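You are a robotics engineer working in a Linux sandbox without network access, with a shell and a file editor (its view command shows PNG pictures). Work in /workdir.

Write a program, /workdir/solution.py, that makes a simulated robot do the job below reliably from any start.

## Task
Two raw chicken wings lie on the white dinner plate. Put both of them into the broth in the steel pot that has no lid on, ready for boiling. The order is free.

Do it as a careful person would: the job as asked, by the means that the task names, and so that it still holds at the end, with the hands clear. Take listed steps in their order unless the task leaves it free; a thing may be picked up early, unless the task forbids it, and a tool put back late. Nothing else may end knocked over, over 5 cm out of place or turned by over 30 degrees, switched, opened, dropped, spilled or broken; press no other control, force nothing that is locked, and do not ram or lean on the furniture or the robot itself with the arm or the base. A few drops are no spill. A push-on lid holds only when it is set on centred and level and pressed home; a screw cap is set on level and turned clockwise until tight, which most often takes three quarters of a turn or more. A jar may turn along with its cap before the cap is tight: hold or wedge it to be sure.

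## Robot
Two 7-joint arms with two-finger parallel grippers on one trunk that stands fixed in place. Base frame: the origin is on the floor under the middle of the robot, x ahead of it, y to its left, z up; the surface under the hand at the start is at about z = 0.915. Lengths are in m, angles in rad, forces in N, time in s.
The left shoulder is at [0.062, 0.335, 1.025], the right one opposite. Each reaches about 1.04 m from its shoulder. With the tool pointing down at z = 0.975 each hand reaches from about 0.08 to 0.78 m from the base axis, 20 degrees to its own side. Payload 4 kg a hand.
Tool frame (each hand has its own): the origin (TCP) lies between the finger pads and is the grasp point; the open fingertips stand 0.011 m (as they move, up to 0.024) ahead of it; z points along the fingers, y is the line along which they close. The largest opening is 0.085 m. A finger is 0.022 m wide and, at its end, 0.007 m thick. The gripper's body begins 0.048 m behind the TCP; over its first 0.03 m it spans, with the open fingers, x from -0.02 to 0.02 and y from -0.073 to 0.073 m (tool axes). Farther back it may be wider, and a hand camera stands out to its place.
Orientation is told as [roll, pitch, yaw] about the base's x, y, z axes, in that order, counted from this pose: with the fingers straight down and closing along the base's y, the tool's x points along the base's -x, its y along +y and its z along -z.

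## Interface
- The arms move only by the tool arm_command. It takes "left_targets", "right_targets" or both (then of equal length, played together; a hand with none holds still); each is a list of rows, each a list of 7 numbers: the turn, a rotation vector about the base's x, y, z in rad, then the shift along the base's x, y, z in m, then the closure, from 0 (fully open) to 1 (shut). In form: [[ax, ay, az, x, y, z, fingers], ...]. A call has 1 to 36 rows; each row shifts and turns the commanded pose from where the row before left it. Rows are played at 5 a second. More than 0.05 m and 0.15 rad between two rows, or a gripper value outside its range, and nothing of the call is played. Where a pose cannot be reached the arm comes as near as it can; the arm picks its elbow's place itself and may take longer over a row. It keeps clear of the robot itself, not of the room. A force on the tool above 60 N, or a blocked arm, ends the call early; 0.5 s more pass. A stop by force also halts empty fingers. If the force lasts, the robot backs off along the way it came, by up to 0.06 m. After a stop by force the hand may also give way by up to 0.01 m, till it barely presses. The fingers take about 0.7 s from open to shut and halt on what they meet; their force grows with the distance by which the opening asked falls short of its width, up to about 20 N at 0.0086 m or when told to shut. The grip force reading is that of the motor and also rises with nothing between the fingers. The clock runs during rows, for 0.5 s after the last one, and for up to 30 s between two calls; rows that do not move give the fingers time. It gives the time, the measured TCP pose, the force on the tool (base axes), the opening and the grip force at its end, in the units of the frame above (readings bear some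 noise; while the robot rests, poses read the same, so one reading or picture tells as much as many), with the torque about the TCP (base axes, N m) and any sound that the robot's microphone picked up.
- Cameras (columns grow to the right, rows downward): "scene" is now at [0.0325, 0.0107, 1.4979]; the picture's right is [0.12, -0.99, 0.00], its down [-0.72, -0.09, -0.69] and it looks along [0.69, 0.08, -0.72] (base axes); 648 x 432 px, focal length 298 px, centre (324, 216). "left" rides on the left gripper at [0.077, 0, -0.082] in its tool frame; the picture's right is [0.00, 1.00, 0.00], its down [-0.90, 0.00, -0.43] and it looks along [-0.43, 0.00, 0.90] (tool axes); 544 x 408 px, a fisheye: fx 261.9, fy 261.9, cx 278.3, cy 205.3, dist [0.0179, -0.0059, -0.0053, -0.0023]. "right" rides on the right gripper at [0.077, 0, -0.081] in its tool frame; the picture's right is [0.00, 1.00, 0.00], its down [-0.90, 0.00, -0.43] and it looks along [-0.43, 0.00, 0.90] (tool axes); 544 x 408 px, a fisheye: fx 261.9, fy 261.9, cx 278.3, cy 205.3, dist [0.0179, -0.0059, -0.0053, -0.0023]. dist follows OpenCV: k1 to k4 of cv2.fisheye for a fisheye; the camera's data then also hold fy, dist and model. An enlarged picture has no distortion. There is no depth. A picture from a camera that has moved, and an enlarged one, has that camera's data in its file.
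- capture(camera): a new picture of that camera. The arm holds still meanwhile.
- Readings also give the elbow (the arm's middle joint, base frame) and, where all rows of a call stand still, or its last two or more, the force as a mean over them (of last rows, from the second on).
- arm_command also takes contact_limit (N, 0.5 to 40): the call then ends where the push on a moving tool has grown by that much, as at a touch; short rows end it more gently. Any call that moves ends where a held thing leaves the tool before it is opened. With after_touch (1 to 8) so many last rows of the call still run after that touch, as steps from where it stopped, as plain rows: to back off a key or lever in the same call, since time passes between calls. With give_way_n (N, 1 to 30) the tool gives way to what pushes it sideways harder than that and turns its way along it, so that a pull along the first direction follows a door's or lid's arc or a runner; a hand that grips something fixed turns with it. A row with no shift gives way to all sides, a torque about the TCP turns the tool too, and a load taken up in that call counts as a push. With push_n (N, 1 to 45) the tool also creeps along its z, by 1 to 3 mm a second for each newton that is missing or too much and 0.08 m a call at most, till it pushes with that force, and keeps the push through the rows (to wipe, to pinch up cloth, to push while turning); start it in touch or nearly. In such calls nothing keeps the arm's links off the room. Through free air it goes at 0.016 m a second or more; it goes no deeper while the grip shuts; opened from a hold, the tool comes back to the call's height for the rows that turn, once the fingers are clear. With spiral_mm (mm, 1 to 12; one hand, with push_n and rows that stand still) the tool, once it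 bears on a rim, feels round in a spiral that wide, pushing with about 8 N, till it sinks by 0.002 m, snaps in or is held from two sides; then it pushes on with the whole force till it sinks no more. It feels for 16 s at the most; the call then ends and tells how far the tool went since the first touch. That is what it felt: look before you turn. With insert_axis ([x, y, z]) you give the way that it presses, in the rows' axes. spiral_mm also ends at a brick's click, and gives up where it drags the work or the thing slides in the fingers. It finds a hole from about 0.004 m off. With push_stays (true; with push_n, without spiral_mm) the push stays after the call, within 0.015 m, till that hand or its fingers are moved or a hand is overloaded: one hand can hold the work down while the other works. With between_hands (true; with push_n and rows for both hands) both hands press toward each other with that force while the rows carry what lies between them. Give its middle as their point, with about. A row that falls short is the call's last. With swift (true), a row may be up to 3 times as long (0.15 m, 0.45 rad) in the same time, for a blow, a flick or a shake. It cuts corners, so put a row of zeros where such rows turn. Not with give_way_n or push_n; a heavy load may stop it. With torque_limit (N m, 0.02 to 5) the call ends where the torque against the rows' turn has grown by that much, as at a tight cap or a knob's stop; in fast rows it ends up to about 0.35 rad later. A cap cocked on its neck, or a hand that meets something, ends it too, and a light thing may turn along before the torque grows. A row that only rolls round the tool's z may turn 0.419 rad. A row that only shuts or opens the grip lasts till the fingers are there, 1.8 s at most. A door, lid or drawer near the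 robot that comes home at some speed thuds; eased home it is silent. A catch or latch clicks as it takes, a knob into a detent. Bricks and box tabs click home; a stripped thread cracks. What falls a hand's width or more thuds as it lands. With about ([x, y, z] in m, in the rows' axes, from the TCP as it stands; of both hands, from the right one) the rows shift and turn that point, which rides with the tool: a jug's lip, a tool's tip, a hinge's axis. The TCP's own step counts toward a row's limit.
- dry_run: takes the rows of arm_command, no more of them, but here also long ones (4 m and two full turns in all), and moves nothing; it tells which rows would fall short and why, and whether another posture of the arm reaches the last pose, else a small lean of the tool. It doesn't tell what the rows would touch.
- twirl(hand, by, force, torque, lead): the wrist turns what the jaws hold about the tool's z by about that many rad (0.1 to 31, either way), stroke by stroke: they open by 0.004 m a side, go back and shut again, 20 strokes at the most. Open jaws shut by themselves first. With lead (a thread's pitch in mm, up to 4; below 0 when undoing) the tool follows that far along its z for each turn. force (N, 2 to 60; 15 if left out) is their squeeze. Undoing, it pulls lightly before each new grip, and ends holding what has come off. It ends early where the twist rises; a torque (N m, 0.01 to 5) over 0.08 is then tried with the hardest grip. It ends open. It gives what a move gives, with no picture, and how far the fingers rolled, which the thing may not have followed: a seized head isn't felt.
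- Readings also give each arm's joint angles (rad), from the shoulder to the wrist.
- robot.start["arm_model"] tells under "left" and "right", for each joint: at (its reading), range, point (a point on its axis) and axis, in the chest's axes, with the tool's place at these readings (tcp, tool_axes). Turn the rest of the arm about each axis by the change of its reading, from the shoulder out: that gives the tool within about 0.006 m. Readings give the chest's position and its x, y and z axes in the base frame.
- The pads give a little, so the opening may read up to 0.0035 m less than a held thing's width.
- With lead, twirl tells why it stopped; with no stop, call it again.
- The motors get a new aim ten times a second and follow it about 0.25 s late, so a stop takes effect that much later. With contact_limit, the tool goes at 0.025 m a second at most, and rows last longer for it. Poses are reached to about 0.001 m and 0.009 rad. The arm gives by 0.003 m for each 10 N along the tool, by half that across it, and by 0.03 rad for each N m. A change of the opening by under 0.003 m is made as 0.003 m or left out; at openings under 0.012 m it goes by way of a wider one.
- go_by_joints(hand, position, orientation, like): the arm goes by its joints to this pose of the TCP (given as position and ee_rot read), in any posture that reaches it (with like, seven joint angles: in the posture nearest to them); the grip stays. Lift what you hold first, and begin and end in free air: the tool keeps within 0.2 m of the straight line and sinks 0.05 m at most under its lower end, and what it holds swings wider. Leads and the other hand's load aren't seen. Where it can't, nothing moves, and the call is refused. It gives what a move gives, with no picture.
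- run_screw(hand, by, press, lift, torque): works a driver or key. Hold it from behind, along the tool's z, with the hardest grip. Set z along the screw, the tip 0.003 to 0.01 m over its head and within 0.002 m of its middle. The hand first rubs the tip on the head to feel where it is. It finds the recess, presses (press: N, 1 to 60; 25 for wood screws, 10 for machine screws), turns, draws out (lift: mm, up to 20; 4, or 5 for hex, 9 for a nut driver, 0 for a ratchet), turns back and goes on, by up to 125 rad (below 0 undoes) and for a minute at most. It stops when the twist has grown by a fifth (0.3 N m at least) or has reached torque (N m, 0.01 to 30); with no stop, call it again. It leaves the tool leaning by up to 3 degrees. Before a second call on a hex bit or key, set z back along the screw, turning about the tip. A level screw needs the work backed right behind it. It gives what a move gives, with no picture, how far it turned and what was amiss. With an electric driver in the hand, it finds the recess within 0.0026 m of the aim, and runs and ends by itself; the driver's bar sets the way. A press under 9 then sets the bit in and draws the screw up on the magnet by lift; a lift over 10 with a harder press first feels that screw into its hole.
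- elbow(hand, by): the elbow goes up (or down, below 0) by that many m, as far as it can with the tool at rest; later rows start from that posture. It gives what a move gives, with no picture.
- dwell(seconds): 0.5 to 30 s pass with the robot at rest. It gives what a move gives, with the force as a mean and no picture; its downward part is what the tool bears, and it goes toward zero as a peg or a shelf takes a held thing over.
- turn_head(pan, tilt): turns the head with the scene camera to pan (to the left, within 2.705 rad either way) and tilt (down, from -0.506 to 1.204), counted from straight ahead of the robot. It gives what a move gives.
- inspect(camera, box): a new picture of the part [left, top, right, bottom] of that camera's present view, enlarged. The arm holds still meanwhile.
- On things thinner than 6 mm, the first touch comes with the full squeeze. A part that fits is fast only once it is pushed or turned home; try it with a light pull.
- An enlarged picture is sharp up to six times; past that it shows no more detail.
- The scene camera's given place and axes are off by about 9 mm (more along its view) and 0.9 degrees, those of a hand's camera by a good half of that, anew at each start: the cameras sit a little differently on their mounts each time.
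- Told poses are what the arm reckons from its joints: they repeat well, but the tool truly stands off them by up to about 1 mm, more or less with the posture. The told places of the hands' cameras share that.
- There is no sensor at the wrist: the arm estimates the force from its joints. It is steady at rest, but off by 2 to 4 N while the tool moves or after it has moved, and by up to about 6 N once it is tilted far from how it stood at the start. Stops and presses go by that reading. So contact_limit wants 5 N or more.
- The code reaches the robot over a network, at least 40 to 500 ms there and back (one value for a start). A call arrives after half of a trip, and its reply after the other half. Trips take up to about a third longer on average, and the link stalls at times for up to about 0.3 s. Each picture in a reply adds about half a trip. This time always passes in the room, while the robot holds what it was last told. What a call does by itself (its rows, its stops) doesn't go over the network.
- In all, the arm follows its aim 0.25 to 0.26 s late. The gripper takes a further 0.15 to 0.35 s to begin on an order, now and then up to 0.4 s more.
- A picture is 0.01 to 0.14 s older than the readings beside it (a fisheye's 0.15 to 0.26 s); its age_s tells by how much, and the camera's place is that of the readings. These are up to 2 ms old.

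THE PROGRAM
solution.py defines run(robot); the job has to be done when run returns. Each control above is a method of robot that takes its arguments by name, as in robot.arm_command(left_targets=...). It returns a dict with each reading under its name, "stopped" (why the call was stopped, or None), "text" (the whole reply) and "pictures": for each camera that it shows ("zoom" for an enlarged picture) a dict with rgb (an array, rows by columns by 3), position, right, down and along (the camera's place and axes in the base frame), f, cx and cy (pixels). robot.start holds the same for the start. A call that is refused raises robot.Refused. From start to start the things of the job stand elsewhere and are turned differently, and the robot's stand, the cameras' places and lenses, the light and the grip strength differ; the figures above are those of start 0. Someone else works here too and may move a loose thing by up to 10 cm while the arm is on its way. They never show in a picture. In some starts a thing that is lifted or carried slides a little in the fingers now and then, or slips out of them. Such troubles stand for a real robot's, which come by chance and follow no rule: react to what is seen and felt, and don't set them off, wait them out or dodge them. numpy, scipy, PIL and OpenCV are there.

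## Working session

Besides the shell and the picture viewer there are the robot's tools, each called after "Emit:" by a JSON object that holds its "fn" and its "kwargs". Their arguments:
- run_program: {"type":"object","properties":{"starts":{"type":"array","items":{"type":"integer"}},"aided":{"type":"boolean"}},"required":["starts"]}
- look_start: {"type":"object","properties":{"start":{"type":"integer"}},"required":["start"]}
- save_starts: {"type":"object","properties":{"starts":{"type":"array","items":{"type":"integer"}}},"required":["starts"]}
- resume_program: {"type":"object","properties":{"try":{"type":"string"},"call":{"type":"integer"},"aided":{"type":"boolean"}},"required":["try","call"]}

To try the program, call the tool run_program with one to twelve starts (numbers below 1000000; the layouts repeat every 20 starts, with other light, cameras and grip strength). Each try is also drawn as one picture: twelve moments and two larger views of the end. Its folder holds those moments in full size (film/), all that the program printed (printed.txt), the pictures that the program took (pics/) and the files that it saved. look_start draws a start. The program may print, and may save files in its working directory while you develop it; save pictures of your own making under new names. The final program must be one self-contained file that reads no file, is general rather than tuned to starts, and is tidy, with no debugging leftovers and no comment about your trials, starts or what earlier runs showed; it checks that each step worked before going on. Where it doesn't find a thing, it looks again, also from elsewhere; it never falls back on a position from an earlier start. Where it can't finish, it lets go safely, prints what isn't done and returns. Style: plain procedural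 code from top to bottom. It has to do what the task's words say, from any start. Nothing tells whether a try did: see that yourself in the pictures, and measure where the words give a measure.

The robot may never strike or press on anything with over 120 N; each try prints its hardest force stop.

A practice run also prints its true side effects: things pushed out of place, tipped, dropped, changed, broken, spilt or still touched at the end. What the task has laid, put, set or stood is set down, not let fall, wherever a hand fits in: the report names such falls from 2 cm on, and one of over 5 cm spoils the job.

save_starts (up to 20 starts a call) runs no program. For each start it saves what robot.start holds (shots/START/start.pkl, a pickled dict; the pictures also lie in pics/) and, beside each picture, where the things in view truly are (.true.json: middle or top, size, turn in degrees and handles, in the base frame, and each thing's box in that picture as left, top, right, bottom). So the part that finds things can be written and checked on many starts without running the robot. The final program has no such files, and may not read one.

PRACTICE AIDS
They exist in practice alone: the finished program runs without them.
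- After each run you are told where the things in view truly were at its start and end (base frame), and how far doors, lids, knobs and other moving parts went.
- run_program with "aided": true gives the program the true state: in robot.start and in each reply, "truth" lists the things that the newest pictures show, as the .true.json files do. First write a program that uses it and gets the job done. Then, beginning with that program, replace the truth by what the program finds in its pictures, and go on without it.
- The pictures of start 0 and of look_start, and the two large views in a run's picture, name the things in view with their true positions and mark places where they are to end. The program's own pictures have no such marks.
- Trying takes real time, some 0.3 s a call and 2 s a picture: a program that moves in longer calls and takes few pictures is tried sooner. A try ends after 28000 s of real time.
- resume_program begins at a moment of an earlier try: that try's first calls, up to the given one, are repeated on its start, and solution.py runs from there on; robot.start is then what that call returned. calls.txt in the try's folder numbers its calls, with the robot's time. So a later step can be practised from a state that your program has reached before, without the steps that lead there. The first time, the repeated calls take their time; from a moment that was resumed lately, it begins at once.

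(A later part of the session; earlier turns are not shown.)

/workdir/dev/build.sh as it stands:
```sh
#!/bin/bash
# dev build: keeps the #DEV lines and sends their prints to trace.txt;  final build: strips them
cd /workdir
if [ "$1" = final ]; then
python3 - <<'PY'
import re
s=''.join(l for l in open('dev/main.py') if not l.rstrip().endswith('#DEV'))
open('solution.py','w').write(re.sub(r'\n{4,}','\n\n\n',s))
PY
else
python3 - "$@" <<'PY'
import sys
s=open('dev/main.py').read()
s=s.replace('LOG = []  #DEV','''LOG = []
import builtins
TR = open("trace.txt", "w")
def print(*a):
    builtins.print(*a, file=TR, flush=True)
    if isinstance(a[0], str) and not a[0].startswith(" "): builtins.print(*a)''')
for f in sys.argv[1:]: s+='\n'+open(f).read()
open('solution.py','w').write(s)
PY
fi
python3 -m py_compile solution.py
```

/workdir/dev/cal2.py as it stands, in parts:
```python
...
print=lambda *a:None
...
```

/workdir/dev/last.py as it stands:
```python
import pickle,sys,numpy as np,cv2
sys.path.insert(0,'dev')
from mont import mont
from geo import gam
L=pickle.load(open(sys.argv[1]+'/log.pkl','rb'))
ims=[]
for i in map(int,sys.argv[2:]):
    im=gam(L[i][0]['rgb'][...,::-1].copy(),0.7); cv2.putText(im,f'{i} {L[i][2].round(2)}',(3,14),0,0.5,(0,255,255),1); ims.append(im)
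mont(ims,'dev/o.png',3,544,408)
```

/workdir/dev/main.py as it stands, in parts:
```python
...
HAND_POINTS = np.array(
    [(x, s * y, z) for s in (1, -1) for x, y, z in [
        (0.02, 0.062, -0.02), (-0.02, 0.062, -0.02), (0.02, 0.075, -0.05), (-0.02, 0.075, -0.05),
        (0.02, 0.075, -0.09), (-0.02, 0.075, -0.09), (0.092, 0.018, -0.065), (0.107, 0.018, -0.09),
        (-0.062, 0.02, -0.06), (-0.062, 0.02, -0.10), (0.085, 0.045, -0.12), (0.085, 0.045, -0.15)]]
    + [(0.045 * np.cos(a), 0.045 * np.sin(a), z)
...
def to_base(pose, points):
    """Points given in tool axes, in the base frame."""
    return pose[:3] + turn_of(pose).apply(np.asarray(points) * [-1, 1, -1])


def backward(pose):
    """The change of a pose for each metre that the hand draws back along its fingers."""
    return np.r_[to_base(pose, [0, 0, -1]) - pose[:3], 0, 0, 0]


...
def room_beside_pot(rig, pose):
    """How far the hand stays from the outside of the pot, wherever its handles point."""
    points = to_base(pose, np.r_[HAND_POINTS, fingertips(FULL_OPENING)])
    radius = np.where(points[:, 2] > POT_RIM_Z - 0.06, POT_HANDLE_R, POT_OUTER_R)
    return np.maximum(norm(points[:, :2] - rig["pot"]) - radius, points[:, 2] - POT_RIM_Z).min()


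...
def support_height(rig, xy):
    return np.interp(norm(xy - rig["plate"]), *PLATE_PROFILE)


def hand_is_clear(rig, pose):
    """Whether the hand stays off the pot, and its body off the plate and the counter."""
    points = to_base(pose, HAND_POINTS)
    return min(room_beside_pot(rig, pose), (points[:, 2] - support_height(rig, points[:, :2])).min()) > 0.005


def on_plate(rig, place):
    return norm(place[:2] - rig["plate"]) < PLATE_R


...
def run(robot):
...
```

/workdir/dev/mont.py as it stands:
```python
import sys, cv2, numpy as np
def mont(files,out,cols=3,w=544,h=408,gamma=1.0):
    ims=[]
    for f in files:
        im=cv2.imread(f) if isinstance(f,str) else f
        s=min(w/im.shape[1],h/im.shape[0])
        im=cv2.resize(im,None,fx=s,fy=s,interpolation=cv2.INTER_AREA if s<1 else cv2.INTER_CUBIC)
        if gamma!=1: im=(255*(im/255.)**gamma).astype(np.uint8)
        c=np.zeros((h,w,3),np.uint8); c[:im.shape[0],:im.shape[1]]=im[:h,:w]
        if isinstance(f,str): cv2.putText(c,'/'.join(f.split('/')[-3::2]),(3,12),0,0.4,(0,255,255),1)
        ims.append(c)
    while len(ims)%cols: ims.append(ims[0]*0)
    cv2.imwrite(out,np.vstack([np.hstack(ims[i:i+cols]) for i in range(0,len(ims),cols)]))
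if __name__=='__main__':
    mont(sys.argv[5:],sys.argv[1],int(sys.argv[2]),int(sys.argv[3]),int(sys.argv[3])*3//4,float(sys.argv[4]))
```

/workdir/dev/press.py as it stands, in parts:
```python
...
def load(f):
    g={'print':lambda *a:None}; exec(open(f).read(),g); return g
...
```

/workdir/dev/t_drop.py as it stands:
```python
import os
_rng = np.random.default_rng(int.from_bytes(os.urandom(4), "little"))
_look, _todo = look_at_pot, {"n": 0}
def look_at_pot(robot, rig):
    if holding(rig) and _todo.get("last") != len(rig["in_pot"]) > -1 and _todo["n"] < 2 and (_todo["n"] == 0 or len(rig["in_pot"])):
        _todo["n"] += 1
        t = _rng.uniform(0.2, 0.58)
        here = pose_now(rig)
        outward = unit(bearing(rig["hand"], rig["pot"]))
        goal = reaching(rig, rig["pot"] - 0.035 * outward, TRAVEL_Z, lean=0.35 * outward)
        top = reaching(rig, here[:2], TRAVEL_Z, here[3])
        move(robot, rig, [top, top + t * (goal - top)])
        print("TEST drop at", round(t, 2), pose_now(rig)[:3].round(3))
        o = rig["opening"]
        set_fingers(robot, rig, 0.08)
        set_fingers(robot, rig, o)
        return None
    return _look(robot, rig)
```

Emit:
{"fn": "run_program", "kwargs": {"starts": [101,102,103,104,105,106,107,108]}}

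```text
start 101: the program ran to its end; ended at 280 s after 149 calls; force stops 0; side effects: none; picture: runs/032_start101/film.png
truly, at the start (base frame, m): chicken wing middle [0.414, -0.12, 0.938]; stock pot middle [0.68, 0.033, 1.003], turned -90.0 degrees; chicken wing middle [0.317, -0.122, 0.936]; dinner plate middle [0.36, -0.12, 0.927], turned -90.0 degrees; salt canister lid middle [0.789, 0.327, 1.06], turned -28.0 degrees; trivet middle [0.62, 0.64, 0.924], turned -90.0 degrees; red salt canister middle [0.789, 0.327, 0.989], turned -28.0 degrees
truly, at the end (base frame, m): stock pot middle [0.68, 0.033, 1.003], turned -90.0 degrees; dinner plate middle [0.368, -0.12, 0.927], turned -84.0 degrees; foam meat tray middle [0.623, -0.281, 0.938], turned -97.0 degrees; soaked meat pad middle [0.622, -0.283, 0.922], its own corners [[0.566, -0.141, 0.921], [0.529, -0.397, 0.921], [0.669, -0.42, 0.928], [0.708, -0.168, 0.925]], 100% lying open; salt canister lid middle [0.789, 0.327, 1.06], turned -28.0 degrees
truly, parts that move: top pantry drawers pan drawer slides from 0 (shut) to 475 (open) mm: 0 at the start, 0 to 0 on the way, 0 at the end; left rear knob turns from 180 (shut) to 0 (open) degrees: 180 at the start, 180 to 180 on the way, 180 at the end; left front knob turns from 180 (shut) to 0 (open) degrees: 180 at the start, 180 to 180 on the way, 180 at the end; middle pantry drawers pan drawer slides from 0 (shut) to 475 (open) mm: 0 at the start, 0 to 0 on the way, 0 at the end; timer start button slides from 0 (shut) to 4 (open) mm: -0 at the start, -0 to -0 on the way, -0 at the end
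TEST drop at 0.56 [ 0.505 -0.018  1.2  ]
TEST drop at 0.35 [0.52  0.021 1.2  ]
Both wings lie in the broth.

start 102: the program ran to its end; ended at 257 s after 140 calls; force stops 0; side effects: none; picture: runs/032_start102/film.png
truly, at the start (base frame, m): chicken wing middle [0.414, -0.07, 0.938]; stock pot middle [0.68, 0.083, 1.003], turned -90.0 degrees; chicken wing middle [0.317, -0.072, 0.936]; dinner plate middle [0.36, -0.07, 0.927], turned -90.0 degrees; salt canister lid middle [0.789, 0.377, 1.06], turned -28.0 degrees; red salt canister middle [0.789, 0.377, 0.989], turned -28.0 degrees
truly, at the end (base frame, m): stock pot middle [0.68, 0.083, 1.003], turned -90.0 degrees; salt canister lid middle [0.789, 0.377, 1.06], turned -28.0 degrees; foam meat tray middle [0.623, -0.231, 0.938], turned -97.0 degrees; soaked meat pad middle [0.622, -0.233, 0.922], its own corners [[0.566, -0.091, 0.921], [0.529, -0.347, 0.921], [0.669, -0.37, 0.928], [0.708, -0.118, 0.925]], 100% lying open
truly, parts that move: top pantry drawers pan drawer slides from 0 (shut) to 475 (open) mm: 0 at the start, 0 to 0 on the way, 0 at the end; left rear knob turns from 180 (shut) to 0 (open) degrees: 180 at the start, 180 to 180 on the way, 180 at the end; left front knob turns from 180 (shut) to 0 (open) degrees: 180 at the start, 180 to 180 on the way, 180 at the end; middle pantry drawers pan drawer slides from 0 (shut) to 475 (open) mm: 0 at the start, 0 to 0 on the way, 0 at the end; timer start button slides from 0 (shut) to 4 (open) mm: -0 at the start, -0 to -0 on the way, -0 at the end
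TEST drop at 0.49 [0.485 0.024 1.2  ]
TEST drop at 0.36 [0.515 0.111 1.2  ]
Both wings lie in the broth.

start 103: the program ran to its end; ended at 289 s after 133 calls; force stops 0; side effects: none; picture: runs/032_start103/film.png
truly, at the start (base frame, m): chicken wing middle [0.414, -0.02, 0.938]; stock pot middle [0.68, 0.133, 1.003], turned -90.0 degrees; chicken wing middle [0.317, -0.022, 0.936]; foam meat tray middle [0.623, -0.181, 0.938], turned -97.0 degrees; soaked meat pad middle [0.622, -0.183, 0.922], its own corners [[0.566, -0.041, 0.921], [0.529, -0.297, 0.921], [0.669, -0.32, 0.928], [0.708, -0.068, 0.925]], 100% lying open; dinner plate middle [0.36, -0.02, 0.927], turned -90.0 degrees; tongs middle [0.656, -0.545, 0.93], turned 0.0 degrees; salt canister lid middle [0.789, 0.427, 1.06], turned -28.0 degrees; top pantry drawers pan drawer middle [0.447, -0.08, 0.782], slid to 0.0 (shut 0.0, open 0.475)
truly, at the end (base frame, m): stock pot middle [0.68, 0.133, 1.003], turned -90.0 degrees; salt canister lid middle [0.789, 0.427, 1.06], turned -28.0 degrees; dinner plate middle [0.36, -0.02, 0.927], turned -90.0 degrees; tongs middle [0.656, -0.545, 0.93], turned 0.0 degrees
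truly, parts that move: top pantry drawers pan drawer slides from 0 (shut) to 475 (open) mm: 0 at the start, 0 to 0 on the way, 0 at the end; left rear knob turns from 180 (shut) to 0 (open) degrees: 180 at the start, 180 to 180 on the way, 180 at the end; left front knob turns from 180 (shut) to 0 (open) degrees: 180 at the start, 180 to 180 on the way, 180 at the end; middle pantry drawers pan drawer slides from 0 (shut) to 475 (open) mm: 0 at the start, 0 to 0 on the way, 0 at the end; timer start button slides from 0 (shut) to 4 (open) mm: -0 at the start, -0 to -0 on the way, -0 at the end
TEST drop at 0.51 [0.491 0.074 1.2  ]
TEST drop at 0.52 [0.553 0.166 1.2  ]
Both wings lie in the broth.

start 104: the program ran to its end; ended at 277 s after 140 calls; force stops 0; side effects: none; picture: runs/032_start104/film.png
truly, at the start (base frame, m): chicken wing middle [0.414, -0.12, 0.938]; stock pot middle [0.68, 0.033, 1.003], turned -90.0 degrees; chicken wing middle [0.317, -0.122, 0.936]; dinner plate middle [0.36, -0.12, 0.927], turned -90.0 degrees; salt canister lid middle [0.789, 0.327, 1.06], turned -28.0 degrees; trivet middle [0.62, 0.64, 0.924], turned -90.0 degrees; red salt canister middle [0.789, 0.327, 0.989], turned -28.0 degrees
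truly, at the end (base frame, m): stock pot middle [0.68, 0.033, 1.003], turned -90.0 degrees; dinner plate middle [0.36, -0.12, 0.927], turned -90.0 degrees; foam meat tray middle [0.623, -0.281, 0.938], turned -97.0 degrees; soaked meat pad middle [0.623, -0.284, 0.923], its own corners [[0.567, -0.141, 0.921], [0.529, -0.397, 0.921], [0.669, -0.421, 0.928], [0.708, -0.169, 0.925]], 100% lying open; salt canister lid middle [0.789, 0.327, 1.06], turned -28.0 degrees
truly, parts that move: top pantry drawers pan drawer slides from 0 (shut) to 475 (open) mm: 0 at the start, 0 to 0 on the way, 0 at the end; left rear knob turns from 180 (shut) to 0 (open) degrees: 180 at the start, 180 to 180 on the way, 180 at the end; left front knob turns from 180 (shut) to 0 (open) degrees: 180 at the start, 180 to 180 on the way, 180 at the end; timer start button slides from 0 (shut) to 4 (open) mm: -0 at the start, -0 to -0 on the way, -0 at the end; middle pantry drawers pan drawer slides from 0 (shut) to 475 (open) mm: 0 at the start, 0 to 0 on the way, 0 at the end
TEST drop at 0.24 [ 0.404 -0.067  1.2  ]
TEST drop at 0.47 [ 0.5   -0.043  1.2  ]
Both wings lie in the broth.

start 105: the program ran to its end; ended at 334 s after 164 calls; force stops 0; side effects: wing was dropped, not set down; chicken wing was let fall 23 cm into its place; picture: runs/032_start105/film.png
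truly, at the start (base frame, m): chicken wing middle [0.414, -0.07, 0.938]; stock pot middle [0.68, 0.083, 1.003], turned -90.0 degrees; chicken wing middle [0.317, -0.072, 0.936]; dinner plate middle [0.36, -0.07, 0.927], turned -90.0 degrees; foam meat tray middle [0.623, -0.231, 0.938], turned -97.0 degrees; soaked meat pad middle [0.622, -0.233, 0.922], its own corners [[0.566, -0.091, 0.921], [0.529, -0.347, 0.921], [0.669, -0.37, 0.928], [0.708, -0.118, 0.925]], 100% lying open; top pantry drawers pan drawer middle [0.447, -0.13, 0.782], slid to 0.0 (shut 0.0, open 0.475); tongs middle [0.656, -0.595, 0.93], turned 0.0 degrees
truly, at the end (base frame, m): stock pot middle [0.686, 0.083, 1.003], turned -90.0 degrees; salt canister lid middle [0.789, 0.377, 1.06], turned -28.0 degrees; foam meat tray middle [0.623, -0.231, 0.938], turned -97.0 degrees; soaked meat pad middle [0.622, -0.233, 0.922], its own corners [[0.566, -0.091, 0.921], [0.529, -0.347, 0.921], [0.669, -0.37, 0.928], [0.708, -0.118, 0.925]], 100% lying open; dinner plate middle [0.36, -0.07, 0.927], turned -90.0 degrees
truly, parts that move: top pantry drawers pan drawer slides from 0 (shut) to 475 (open) mm: 0 at the start, 0 to 0 on the way, 0 at the end; left rear knob turns from 180 (shut) to 0 (open) degrees: 180 at the start, 180 to 180 on the way, 180 at the end; left front knob turns from 180 (shut) to 0 (open) degrees: 180 at the start, 180 to 180 on the way, 180 at the end; middle pantry drawers pan drawer slides from 0 (shut) to 475 (open) mm: 0 at the start, 0 to 0 on the way, 0 at the end; timer start button slides from 0 (shut) to 4 (open) mm: -0 at the start, -0 to -0 on the way, -0 at the end
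TEST drop at 0.37 [0.444 0.003 1.199]
TEST drop at 0.33 [ 0.467 -0.037  1.201]
Both wings lie in the broth.

start 106: the program ran to its end; ended at 244 s after 128 calls; force stops 0; side effects: none; picture: runs/032_start106/film.png
truly, at the start (base frame, m): chicken wing middle [0.414, -0.02, 0.938]; stock pot middle [0.68, 0.133, 1.003], turned -90.0 degrees; chicken wing middle [0.317, -0.022, 0.936]; foam meat tray middle [0.623, -0.181, 0.938], turned -97.0 degrees; soaked meat pad middle [0.622, -0.183, 0.922], its own corners [[0.566, -0.041, 0.921], [0.529, -0.297, 0.921], [0.669, -0.32, 0.928], [0.708, -0.068, 0.925]], 100% lying open; dinner plate middle [0.36, -0.02, 0.927], turned -90.0 degrees; tongs middle [0.656, -0.545, 0.93], turned 0.0 degrees; salt canister lid middle [0.789, 0.427, 1.06], turned -28.0 degrees; top pantry drawers pan drawer middle [0.447, -0.08, 0.782], slid to 0.0 (shut 0.0, open 0.475)
truly, at the end (base frame, m): stock pot middle [0.68, 0.133, 1.003], turned -90.0 degrees; salt canister lid middle [0.789, 0.427, 1.06], turned -28.0 degrees; dinner plate middle [0.36, -0.02, 0.927], turned -90.0 degrees; tongs middle [0.656, -0.545, 0.93], turned 0.0 degrees
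truly, parts that move: top pantry drawers pan drawer slides from 0 (shut) to 475 (open) mm: 0 at the start, 0 to 0 on the way, 0 at the end; left rear knob turns from 180 (shut) to 0 (open) degrees: 180 at the start, 180 to 180 on the way, 180 at the end; left front knob turns from 180 (shut) to 0 (open) degrees: 180 at the start, 180 to 180 on the way, 180 at the end; middle pantry drawers pan drawer slides from 0 (shut) to 475 (open) mm: 0 at the start, 0 to 0 on the way, 0 at the end; timer start button slides from 0 (shut) to 4 (open) mm: -0 at the start, -0 to -0 on the way, -0 at the end
TEST drop at 0.38 [0.448 0.056 1.2  ]
TEST drop at 0.52 [0.506 0.05  1.199]
Both wings lie in the broth.

start 107: the program ran to its end; ended at 300 s after 177 calls; force stops 0; side effects: none; picture: runs/032_start107/film.png
truly, at the start (base frame, m): chicken wing middle [0.414, -0.12, 0.938]; stock pot middle [0.68, 0.033, 1.003], turned -90.0 degrees; chicken wing middle [0.317, -0.122, 0.936]; salt canister lid middle [0.789, 0.327, 1.06], turned -28.0 degrees; red salt canister middle [0.789, 0.327, 0.989], turned -28.0 degrees; dinner plate middle [0.36, -0.12, 0.927], turned -90.0 degrees; trivet middle [0.62, 0.64, 0.924], turned -90.0 degrees; blue ceramic salt pig middle [0.895, 0.341, 0.996], turned -90.0 degrees
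truly, at the end (base frame, m): stock pot middle [0.68, 0.033, 1.003], turned -90.0 degrees; dinner plate middle [0.36, -0.12, 0.927], turned -90.0 degrees; foam meat tray middle [0.623, -0.281, 0.938], turned -97.0 degrees; soaked meat pad middle [0.622, -0.283, 0.922], its own corners [[0.566, -0.141, 0.921], [0.529, -0.397, 0.921], [0.669, -0.42, 0.928], [0.708, -0.168, 0.925]], 100% lying open; salt canister lid middle [0.789, 0.327, 1.06], turned -28.0 degrees
truly, parts that move: top pantry drawers pan drawer slides from 0 (shut) to 475 (open) mm: 0 at the start, 0 to 0 on the way, 0 at the end; left rear knob turns from 180 (shut) to 0 (open) degrees: 180 at the start, 180 to 180 on the way, 180 at the end; left front knob turns from 180 (shut) to 0 (open) degrees: 180 at the start, 180 to 180 on the way, 180 at the end; middle pantry drawers pan drawer slides from 0 (shut) to 475 (open) mm: 0 at the start, 0 to 0 on the way, 0 at the end; timer start button slides from 0 (shut) to 4 (open) mm: -0 at the start, -0 to -0 on the way, -0 at the end
TEST drop at 0.27 [ 0.414 -0.06   1.2  ]
TEST drop at 0.32 [0.462 0.107 1.2  ]
Both wings lie in the broth.

start 108: the program ran to its end; ended at 288 s after 127 calls; force stops 0; side effects: none; picture: runs/032_start108/film.png
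truly, at the start (base frame, m): chicken wing middle [0.414, -0.07, 0.938]; stock pot middle [0.68, 0.083, 1.003], turned -90.0 degrees; chicken wing middle [0.317, -0.072, 0.936]; dinner plate middle [0.36, -0.07, 0.927], turned -90.0 degrees; foam meat tray middle [0.623, -0.231, 0.938], turned -97.0 degrees; soaked meat pad middle [0.622, -0.233, 0.922], its own corners [[0.566, -0.091, 0.921], [0.529, -0.347, 0.921], [0.669, -0.37, 0.928], [0.708, -0.118, 0.925]], 100% lying open; top pantry drawers pan drawer middle [0.447, -0.13, 0.782], slid to 0.0 (shut 0.0, open 0.475); salt canister lid middle [0.789, 0.377, 1.06], turned -28.0 degrees; tongs middle [0.656, -0.595, 0.93], turned 0.0 degrees; red salt canister middle [0.789, 0.377, 0.989], turned -28.0 degrees
truly, at the end (base frame, m): stock pot middle [0.68, 0.083, 1.003], turned -90.0 degrees; salt canister lid middle [0.789, 0.377, 1.06], turned -28.0 degrees; foam meat tray middle [0.623, -0.231, 0.938], turned -97.0 degrees; soaked meat pad middle [0.622, -0.233, 0.923], its own corners [[0.566, -0.091, 0.921], [0.529, -0.347, 0.921], [0.669, -0.37, 0.928], [0.708, -0.118, 0.925]], 100% lying open; dinner plate middle [0.36, -0.07, 0.927], turned -90.0 degrees
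truly, parts that move: top pantry drawers pan drawer slides from 0 (shut) to 475 (open) mm: 0 at the start, 0 to 0 on the way, 0 at the end; left rear knob turns from 180 (shut) to 0 (open) degrees: 180 at the start, 180 to 180 on the way, 180 at the end; left front knob turns from 180 (shut) to 0 (open) degrees: 180 at the start, 180 to 180 on the way, 180 at the end; middle pantry drawers pan drawer slides from 0 (shut) to 475 (open) mm: 0 at the start, 0 to 0 on the way, 0 at the end; timer start button slides from 0 (shut) to 4 (open) mm: -0 at the start, -0 to -0 on the way, -0 at the end
TEST drop at 0.43 [0.467 0.008 1.2  ]
TEST drop at 0.24 [0.528 0.155 1.2  ]
Both wings lie in the broth.
```

```bash
cd /workdir && python3 dev/summ.py 032 | sed -E 's/slide \[ ?([-0-9.]+) +([-0-9.]+)[^]]*\]/sl(\1,\2)/g' | cut -c1-900
```

```text
032_start101 280.2 pot[] g(0.326,-0.1)>(0.324,-0.095) TEST drop at 0.56 [ 0.505 -0.018 1.2 ] heard', 'thud')] pot[] g(0.413,-0.119)>(0.415,-0.114) touch0.95 pot[42]  sl(0.517,-0.098) [-0.04 0.069] touch0.969  sl(0.513,-0.098) [-0.021 0.077] g(0.488,0.01) TEST drop at 0.35 [0.52 0.021 1.2 ] heard', 'thud')] pot[43] g(0.432,0.034) SLIP t188.5 [0.432, 0.034, 0.978] g(0.435,0.05) SLIP t219.1 [0.434, 0.05, 0.972] g(0.45,0.045) touch0.95 pot[41, 39] Both win
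032_start102 256.7 pot[] g(0.324,-0.048)>(0.322,-0.047) TEST drop at 0.49 [0.485 0.024 1.2 ] heard', 'thud')] pot[] g(0.413,-0.068)>(0.413,-0.068) touch0.948 pot[40]  sl(0.519,-0.043) [-0.04 0.069]  sl(0.486,-0.017) [-0.021 0.077] touch0.956  sl(0.468,0.01) [-0.021 0.077] g(0.46,0.118) TEST drop at 0.36 [0.515 0.111 1.2 ] heard', 'thud')] pot[40] g(0.255,0.091)  sl(0.25,0.056) [0. 0.08] g(0.283,0.157)>(0.28,0.144) touch0.948 pot[42, 37] Both win
032_start103 289.1 pot[] g(0.325,-0.002)>(0.323,0.001) TEST drop at 0.51 [0.491 0.074 1.2 ] heard', 'thud')] pot[] g(0.413,-0.017)>(0.413,-0.016) touch0.95 pot[42]  sl(0.493,0.109) [-0.057 0.057] touch0.958 g(0.487,0.12)  sl(0.495,0.099) [-0.04 0.069] touch0.954 g(0.473,0.175)>(0.469,0.188) TEST drop at 0.52 [0.553 0.166 1.2 ] pot[42] g(0.472,0.238) slide t251.9 z0.961 (0.0357, 12.5)->(0.0347, 10.2) touch0.95 pot[49, 39] Both win
032_start104 276.7 pot[] g(0.328,-0.102)>(0.325,-0.104) TEST drop at 0.24 [ 0.404 -0.067 1.2 ] heard', 'thud')] pot[] g(0.415,-0.126)>(0.413,-0.126) touch0.95 pot[50] g(0.414,0.013)>(0.411,0.005)>(0.367,-0.126)>(0.364,-0.124) TEST drop at 0.47 [ 0.5 -0.043 1.2 ] heard', 'thud')] pot[44]  sl(0.514,-0.076) [-0.04 0.069] touch0.972  sl(0.524,-0.092) [-0.04 0.069] touch0.97  sl(0.491,-0.044) [-0.04 0.069] g(0.438,0.054) touch0.948 pot[44, 46] Both win
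032_start105 333.4 pot[] g(0.325,-0.049)>(0.324,-0.05) TEST drop at 0.37 [0.444 0.003 1.199] heard', 'thud')] pot[] g(0.389,-0.052)>(0.387,-0.054) touch0.949 pot[35] g(0.375,-0.105)>(0.381,-0.103) TEST drop at 0.33 [ 0.467 -0.037 1.201] heard', 'thud')] pot[36]  sl(0.517,-0.04) [-0.04 0.069] g(0.487,0.076)  sl(0.49,0.063) [-0.057 0.057] touch0.958 g(0.464,0.068) touch1.0 g(0.465,0.067) touch1.003 g(0.463,0.074) slide t229.0 z1.13 (0.0797, 10.4)->(0.0853, 0.2) g(0.463,0.072) touch0.979 g(0.465,0.068) touch0.987 g(0.464,0.068)  sl(0.485,0.04) [-0.04 0.069] g(0.451,0.155) SLIP t324.5 [0.645, 0.095, 1.199] heard', 'thud')] pot[43, 34] Both win
032_start106 243.5 pot[] g(0.327,0.001)>(0.326,0.004) TEST drop at 0.38 [0.448 0.056 1.2 ] heard', 'thud')] pot[] g(0.47,0.008)>(0.473,0.012)>(0.43,-0.01)>(0.431,-0.011) touch0.95 pot[43] g(0.345,-0.045)>(0.35,-0.053) TEST drop at 0.52 [0.506 0.05 1.199] pot[43] g(0.475,0.183)  sl(0.502,0.153) [-0.04 0.069] touch0.96 g(0.493,0.246) touch0.947 pot[85] Both win
032_start107 300.3 pot[] g(0.327,-0.099)>(0.326,-0.101) TEST drop at 0.27 [ 0.414 -0.06 1.2 ] heard', 'thud')] pot[] g(0.399,-0.117)>(0.398,-0.116) touch0.95 pot[41] g(0.457,0.04)  sl(0.49,-0.007) [-0.04 0.069] g(0.432,0.12) slide t131.1 z0.961 (0.0497, 12.2)->(0.0513, 8.7) slide t136.6 z1.036 (0.0443, 11.7)->(0.044, 9.0) SLIP t142.8 [0.432, 0.12, 1.035] g(0.376,0.14)>(0.373,0.136) TEST drop at 0.32 [0.462 0.107 1.2 ] heard', 'thud')] pot[43] g(0.495,0.1)  sl(0.513,0.099) [-0.057 0.057] touch0.966 g(0.495,0.098)  sl(0.5,0.102) [-0.057 0.057] touch0.963 g(0.454,0.157)>(0.456,0.156)>(0.456,0.157) touch0.95 pot[42, 37] Both win
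032_start108 288.2 pot[] g(0.327,-0.052)>(0.325,-0.055) slide t43.9 z0.973 (0.0288, 15.2)->(0.0288, 12.4) TEST drop at 0.43 [0.467 0.008 1.2 ] heard', 'thud')] pot[] g(0.415,-0.07)>(0.414,-0.072) touch0.952 pot[43]  sl(0.54,-0.031) [-0.04 0.069] touch0.962  sl(0.516,-0.008) [-0.021 0.077]  sl(0.511,0.105) [-0.057 0.057] touch0.96 g(0.49,0.175) TEST drop at 0.24 [0.528 0.155 1.2 ] pot[43] g(0.446,0.149) touch0.95 pot[91] Both win
```

```bash
cd /workdir && awk '$1>165 && $1<232 {f=1} $1+0>232 {f=0} f' runs/032_start105/trace.txt | grep -v "ring\|blob" | cut -c1-130 | sed -n 1,40p; awk '$1+0>305 {f=1} f' runs/032_start105/trace.txt | grep -v "ring" | cut -c1-150 | sed -n 1,22p; python3 - <<'EOF'
import pickle,numpy as np,subprocess
L=pickle.load(open('runs/032_start105/log.pkl','rb'))
idx=[i for i,l in enumerate(L) if l[2][2]<1.02]
print(idx, L[idx[-2]][1]['pot'])
subprocess.run(['python3','dev/last.py','runs/032_start105']+[str(i) for i in (idx[3],idx[4],idx[-1])])
EOF
```

```text
168.4 move [0.434 0.118 0.951 0.602 0.595 0.061] [1.7, -0.4, 1.6] 0.0 0.0 31.8  
170.2 move [0.377 0.112 1.033 0.602 0.595 0.061] [0.9, 0.0, 0.6] 0.0 0.0 31.5  
174.1 move [ 0.337 -0.038  1.15   2.216 -0.001  0.004] [-0.1, 1.6, 1.7] 0.085 0.0853 0.0  
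176.2 move [ 0.364  0.086  1.1    2.46   0.348 -0.006] [0.6, 1.3, 0.7] 0.085 0.0853 0.0  
   grasp 8.82 [0.464 0.068 0.94  5.061 0.    0.   ] 0.041 0.052
183.5 move [ 0.466  0.068  1.039  5.07   0.004 -0.   ] [0.3, 0.6, 1.4] 0.052 0.0521 0.1  
184.6 move [ 0.463  0.067  1.005  5.058 -0.001  0.002] [-2.0, 0.0, 3.1] 0.052 0.0521 0.2  
186.4 move [0.464 0.068 1.    5.06  0.002 0.002] [0.0, 1.7, 0.7] 0.052 0.0521 0.1 stopped in row 3 (left hand): the force on the t
187.4 move [0.464 0.068 1.004 5.06  0.002 0.002] [-0.9, 1.2, 0.3] 0.052 0.0521 0.0  
188.5 move [ 0.464  0.068  1.04   5.06  -0.003 -0.005] [-0.1, 0.1, 1.1] 0.052 0.0521 0.1  
195.5 move [ 0.337 -0.037  1.149  2.213  0.007 -0.001] [0.6, 1.0, 1.9] 0.085 0.0853 0.0  
197.5 move [ 0.363  0.085  1.1    2.465  0.342 -0.011] [1.0, 0.1, 1.4] 0.085 0.0853 0.1  
   grasp 7.88 [0.465 0.067 0.939 5.061 0.    0.   ] 0.043 0.054
205.0 move [ 0.464  0.068  1.04   5.063 -0.005 -0.006] [-0.5, 0.9, 1.0] 0.054 0.054 0.1  
206.2 move [ 0.464  0.067  1.004  5.063 -0.003  0.004] [-1.5, 0.8, 2.3] 0.054 0.054 0.1  
207.9 move [0.465 0.067 1.003 5.063 0.004 0.001] [0.7, 0.7, 1.4] 0.054 0.054 0.0 stopped in row 2 (left hand): the force on the to
208.8 move [0.464 0.067 1.008 5.063 0.004 0.001] [0.1, 0.5, 0.2] 0.054 0.054 0.1  
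210.0 move [ 0.465  0.068  1.039  5.054 -0.006  0.001] [0.3, 0.8, 0.5] 0.054 0.054 0.1  
216.9 move [ 0.336 -0.038  1.15   2.216  0.001 -0.002] [-0.9, 1.2, 1.6] 0.085 0.0853 0.1  
218.9 move [ 0.363  0.085  1.1    2.461  0.348 -0.001] [0.0, 0.7, 1.5] 0.085 0.0853 0.0  
   grasp 7.4 [0.463 0.074 0.937 1.396 0.    0.   ] 0.064 0.077
224.1 move [ 0.463  0.073  1.037  1.394 -0.002 -0.002] [-0.4, 1.2, 0.8] 0.077 0.0772 0.1  
225.2 move [ 0.465  0.072  1.023  1.398  0.081 -0.014] [-5.7, 5.1, 30.9] 0.077 0.0797 10.4  
229.0 move [ 0.334 -0.035  1.13   2.218 -0.066 -0.045] [0.2, 1.4, 2.2] 0.085 0.0853 0.2  
231.3 move [ 0.363  0.085  1.1    2.458  0.348 -0.007] [-0.7, 0.2, 0.3] 0.085 0.0853 0.2  
   grasp 7.93 [0.463 0.072 0.938 4.625 0.    0.   ] 0.057 0.0695
305.8 move [ 0.451  0.155  1.036  1.4    0.001 -0.007] [-0.8, 0.6, 1.2] 0.084 0.0853 0.0  
307.1 move [ 0.452  0.156  1.001  1.4   -0.002  0.002] [0.3, 0.4, 1.6] 0.084 0.0853 0.0  
   blob [0.455 0.143] 42 True True True [-0.61, 0.29, 0.22]
310.9 move [ 0.451  0.155  0.936  1.391 -0.001  0.002] [1.0, 0.9, 2.2] 0.084 0.0853 0.0  
312.4 fingers [0.451 0.155 0.938 1.391 0.    0.   ] [0.8, 0.3, 3.8] 0.0584 0.0597 6.1  
314.3 fingers [ 0.451  0.155  0.937  1.389 -0.003 -0.004] [0.4, 0.4, 3.7] 0.0522 0.054 7.2  
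315.6 fingers [0.451 0.155 0.937 1.389 0.    0.002] [1.0, -0.1, 4.3] 0.047 0.0491 11.8  
317.4 move [ 0.452  0.155  0.962  1.391 -0.002  0.002] [0.1, 0.8, -0.4] 0.047 0.0489 10.3  
318.7 fingers [ 0.452  0.155  0.961  1.391 -0.002  0.002] [0.1, 0.8, -0.4] 0.044 0.0459 11.8  
320.2 move [ 0.451  0.155  1.036  1.391 -0.002  0.002] [0.2, 2.2, -0.4] 0.044 0.0456 10.8  
324.5 move [ 0.645  0.095  1.199  2.755  0.34  -0.135] [0.0, 1.7, 2.0] 0.044 0.0435 0.1 stopped in row 18 (left hand): the held thing left the tool; t
326.0 move [ 0.645  0.096  1.2    2.762  0.343 -0.134] [0.3, 1.7, 2.1] 0.085 0.0853 0.0  
   in pot [(array([0.649, 0.092]), 43), (array([0.723, 0.111]), 34)]
329.9 move [ 0.336 -0.037  1.15   2.217  0.003 -0.004] [1.1, 1.1, 1.7] 0.085 0.0853 0.1  
333.4 move [ 0.381  0.33   1.2    3.14   0.002 -0.002] [-0.5, 0.4, 0.8] 0.085 0.0853 0.0  
Both wings lie in the broth.
[5, 9, 15, 23, 26, 31, 34, 40] [0.6775 0.0825]
```

View /workdir/dev/o.png

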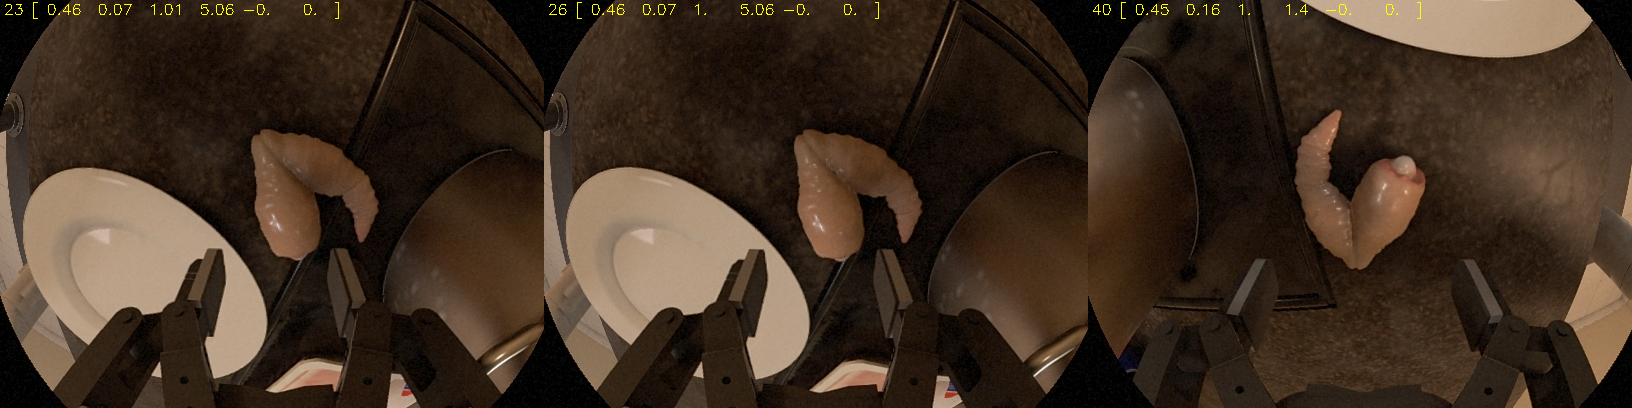

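```bash
cd /workdir && python3 - <<'EOF'
s=open('dev/main.py').read()
old=s[s.index('def hand_is_clear'):s.index('def on_plate')]
s=s.replace(old,'''def hand_is_clear(rig, pose):
    """Whether the hand's body stays off plate and counter, and off the pot on the way to a pose too."""
    points = to_base(pose, HAND_POINTS)
    return ((points[:, 2] - support_height(rig, points[:, :2])).min() > 0.005
            and all(room_beside_pot(rig, pose + back * backward(pose)) > 0.005 for back in (0, 0.04, 0.08, 0.12)))


''')
open('dev/main.py','w').write(s)
EOF
python3 - <<'EOF'
import pickle,glob,numpy as np,time
def load(f):
    g={'print':lambda *a:None}; exec(open(f).read(),g); return g
A=load('dev/main_v3.py'); B=load('dev/main.py')
for G in (A,B): G['pose_now']=lambda rig: rig['pose']
n=same=0; worst=0
for f in sorted(glob.glob('runs/019*/log.pkl')+glob.glob('runs/018*/log.pkl')):
    for p,rig,pose in pickle.load(open(f,'rb')):
        if rig.get('white') is None or abs(pose[2]-1.07)>0.005: continue
        rig=dict(rig,pose=pose); pic=A['corrected'](p,rig['camera_error'])
        w,o=A['nearest_wing'](pic,rig,pose[:2]); w2,o2=B['nearest_wing'](pic,rig,pose[:2])
        if w is None: continue
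        a=A['plan_grasp'](rig,w,o); t=time.time(); b=B['plan_grasp'](rig,w2,o2); worst=max(worst,time.time()-t)
        n+=1; same+=np.allclose(a['pose'],b['pose'])
print(n,same,worst)
L=pickle.load(open('runs/032_start105/log.pkl','rb'))
p,rig,pose=L[22]; rig=dict(rig,pose=pose); pic=B['corrected'](p,rig['camera_error']); w,o=B['nearest_wing'](pic,rig,pose[:2])
t=time.time(); g=B['plan_grasp'](rig,w,o); print(g and (g['merit'],g['pose'].round(3)),time.time()-t)
EOF
dev/build.sh dev/t_drop.py
```

```text
1 1 0.053217172622680664
None 0.35775279998779297
```

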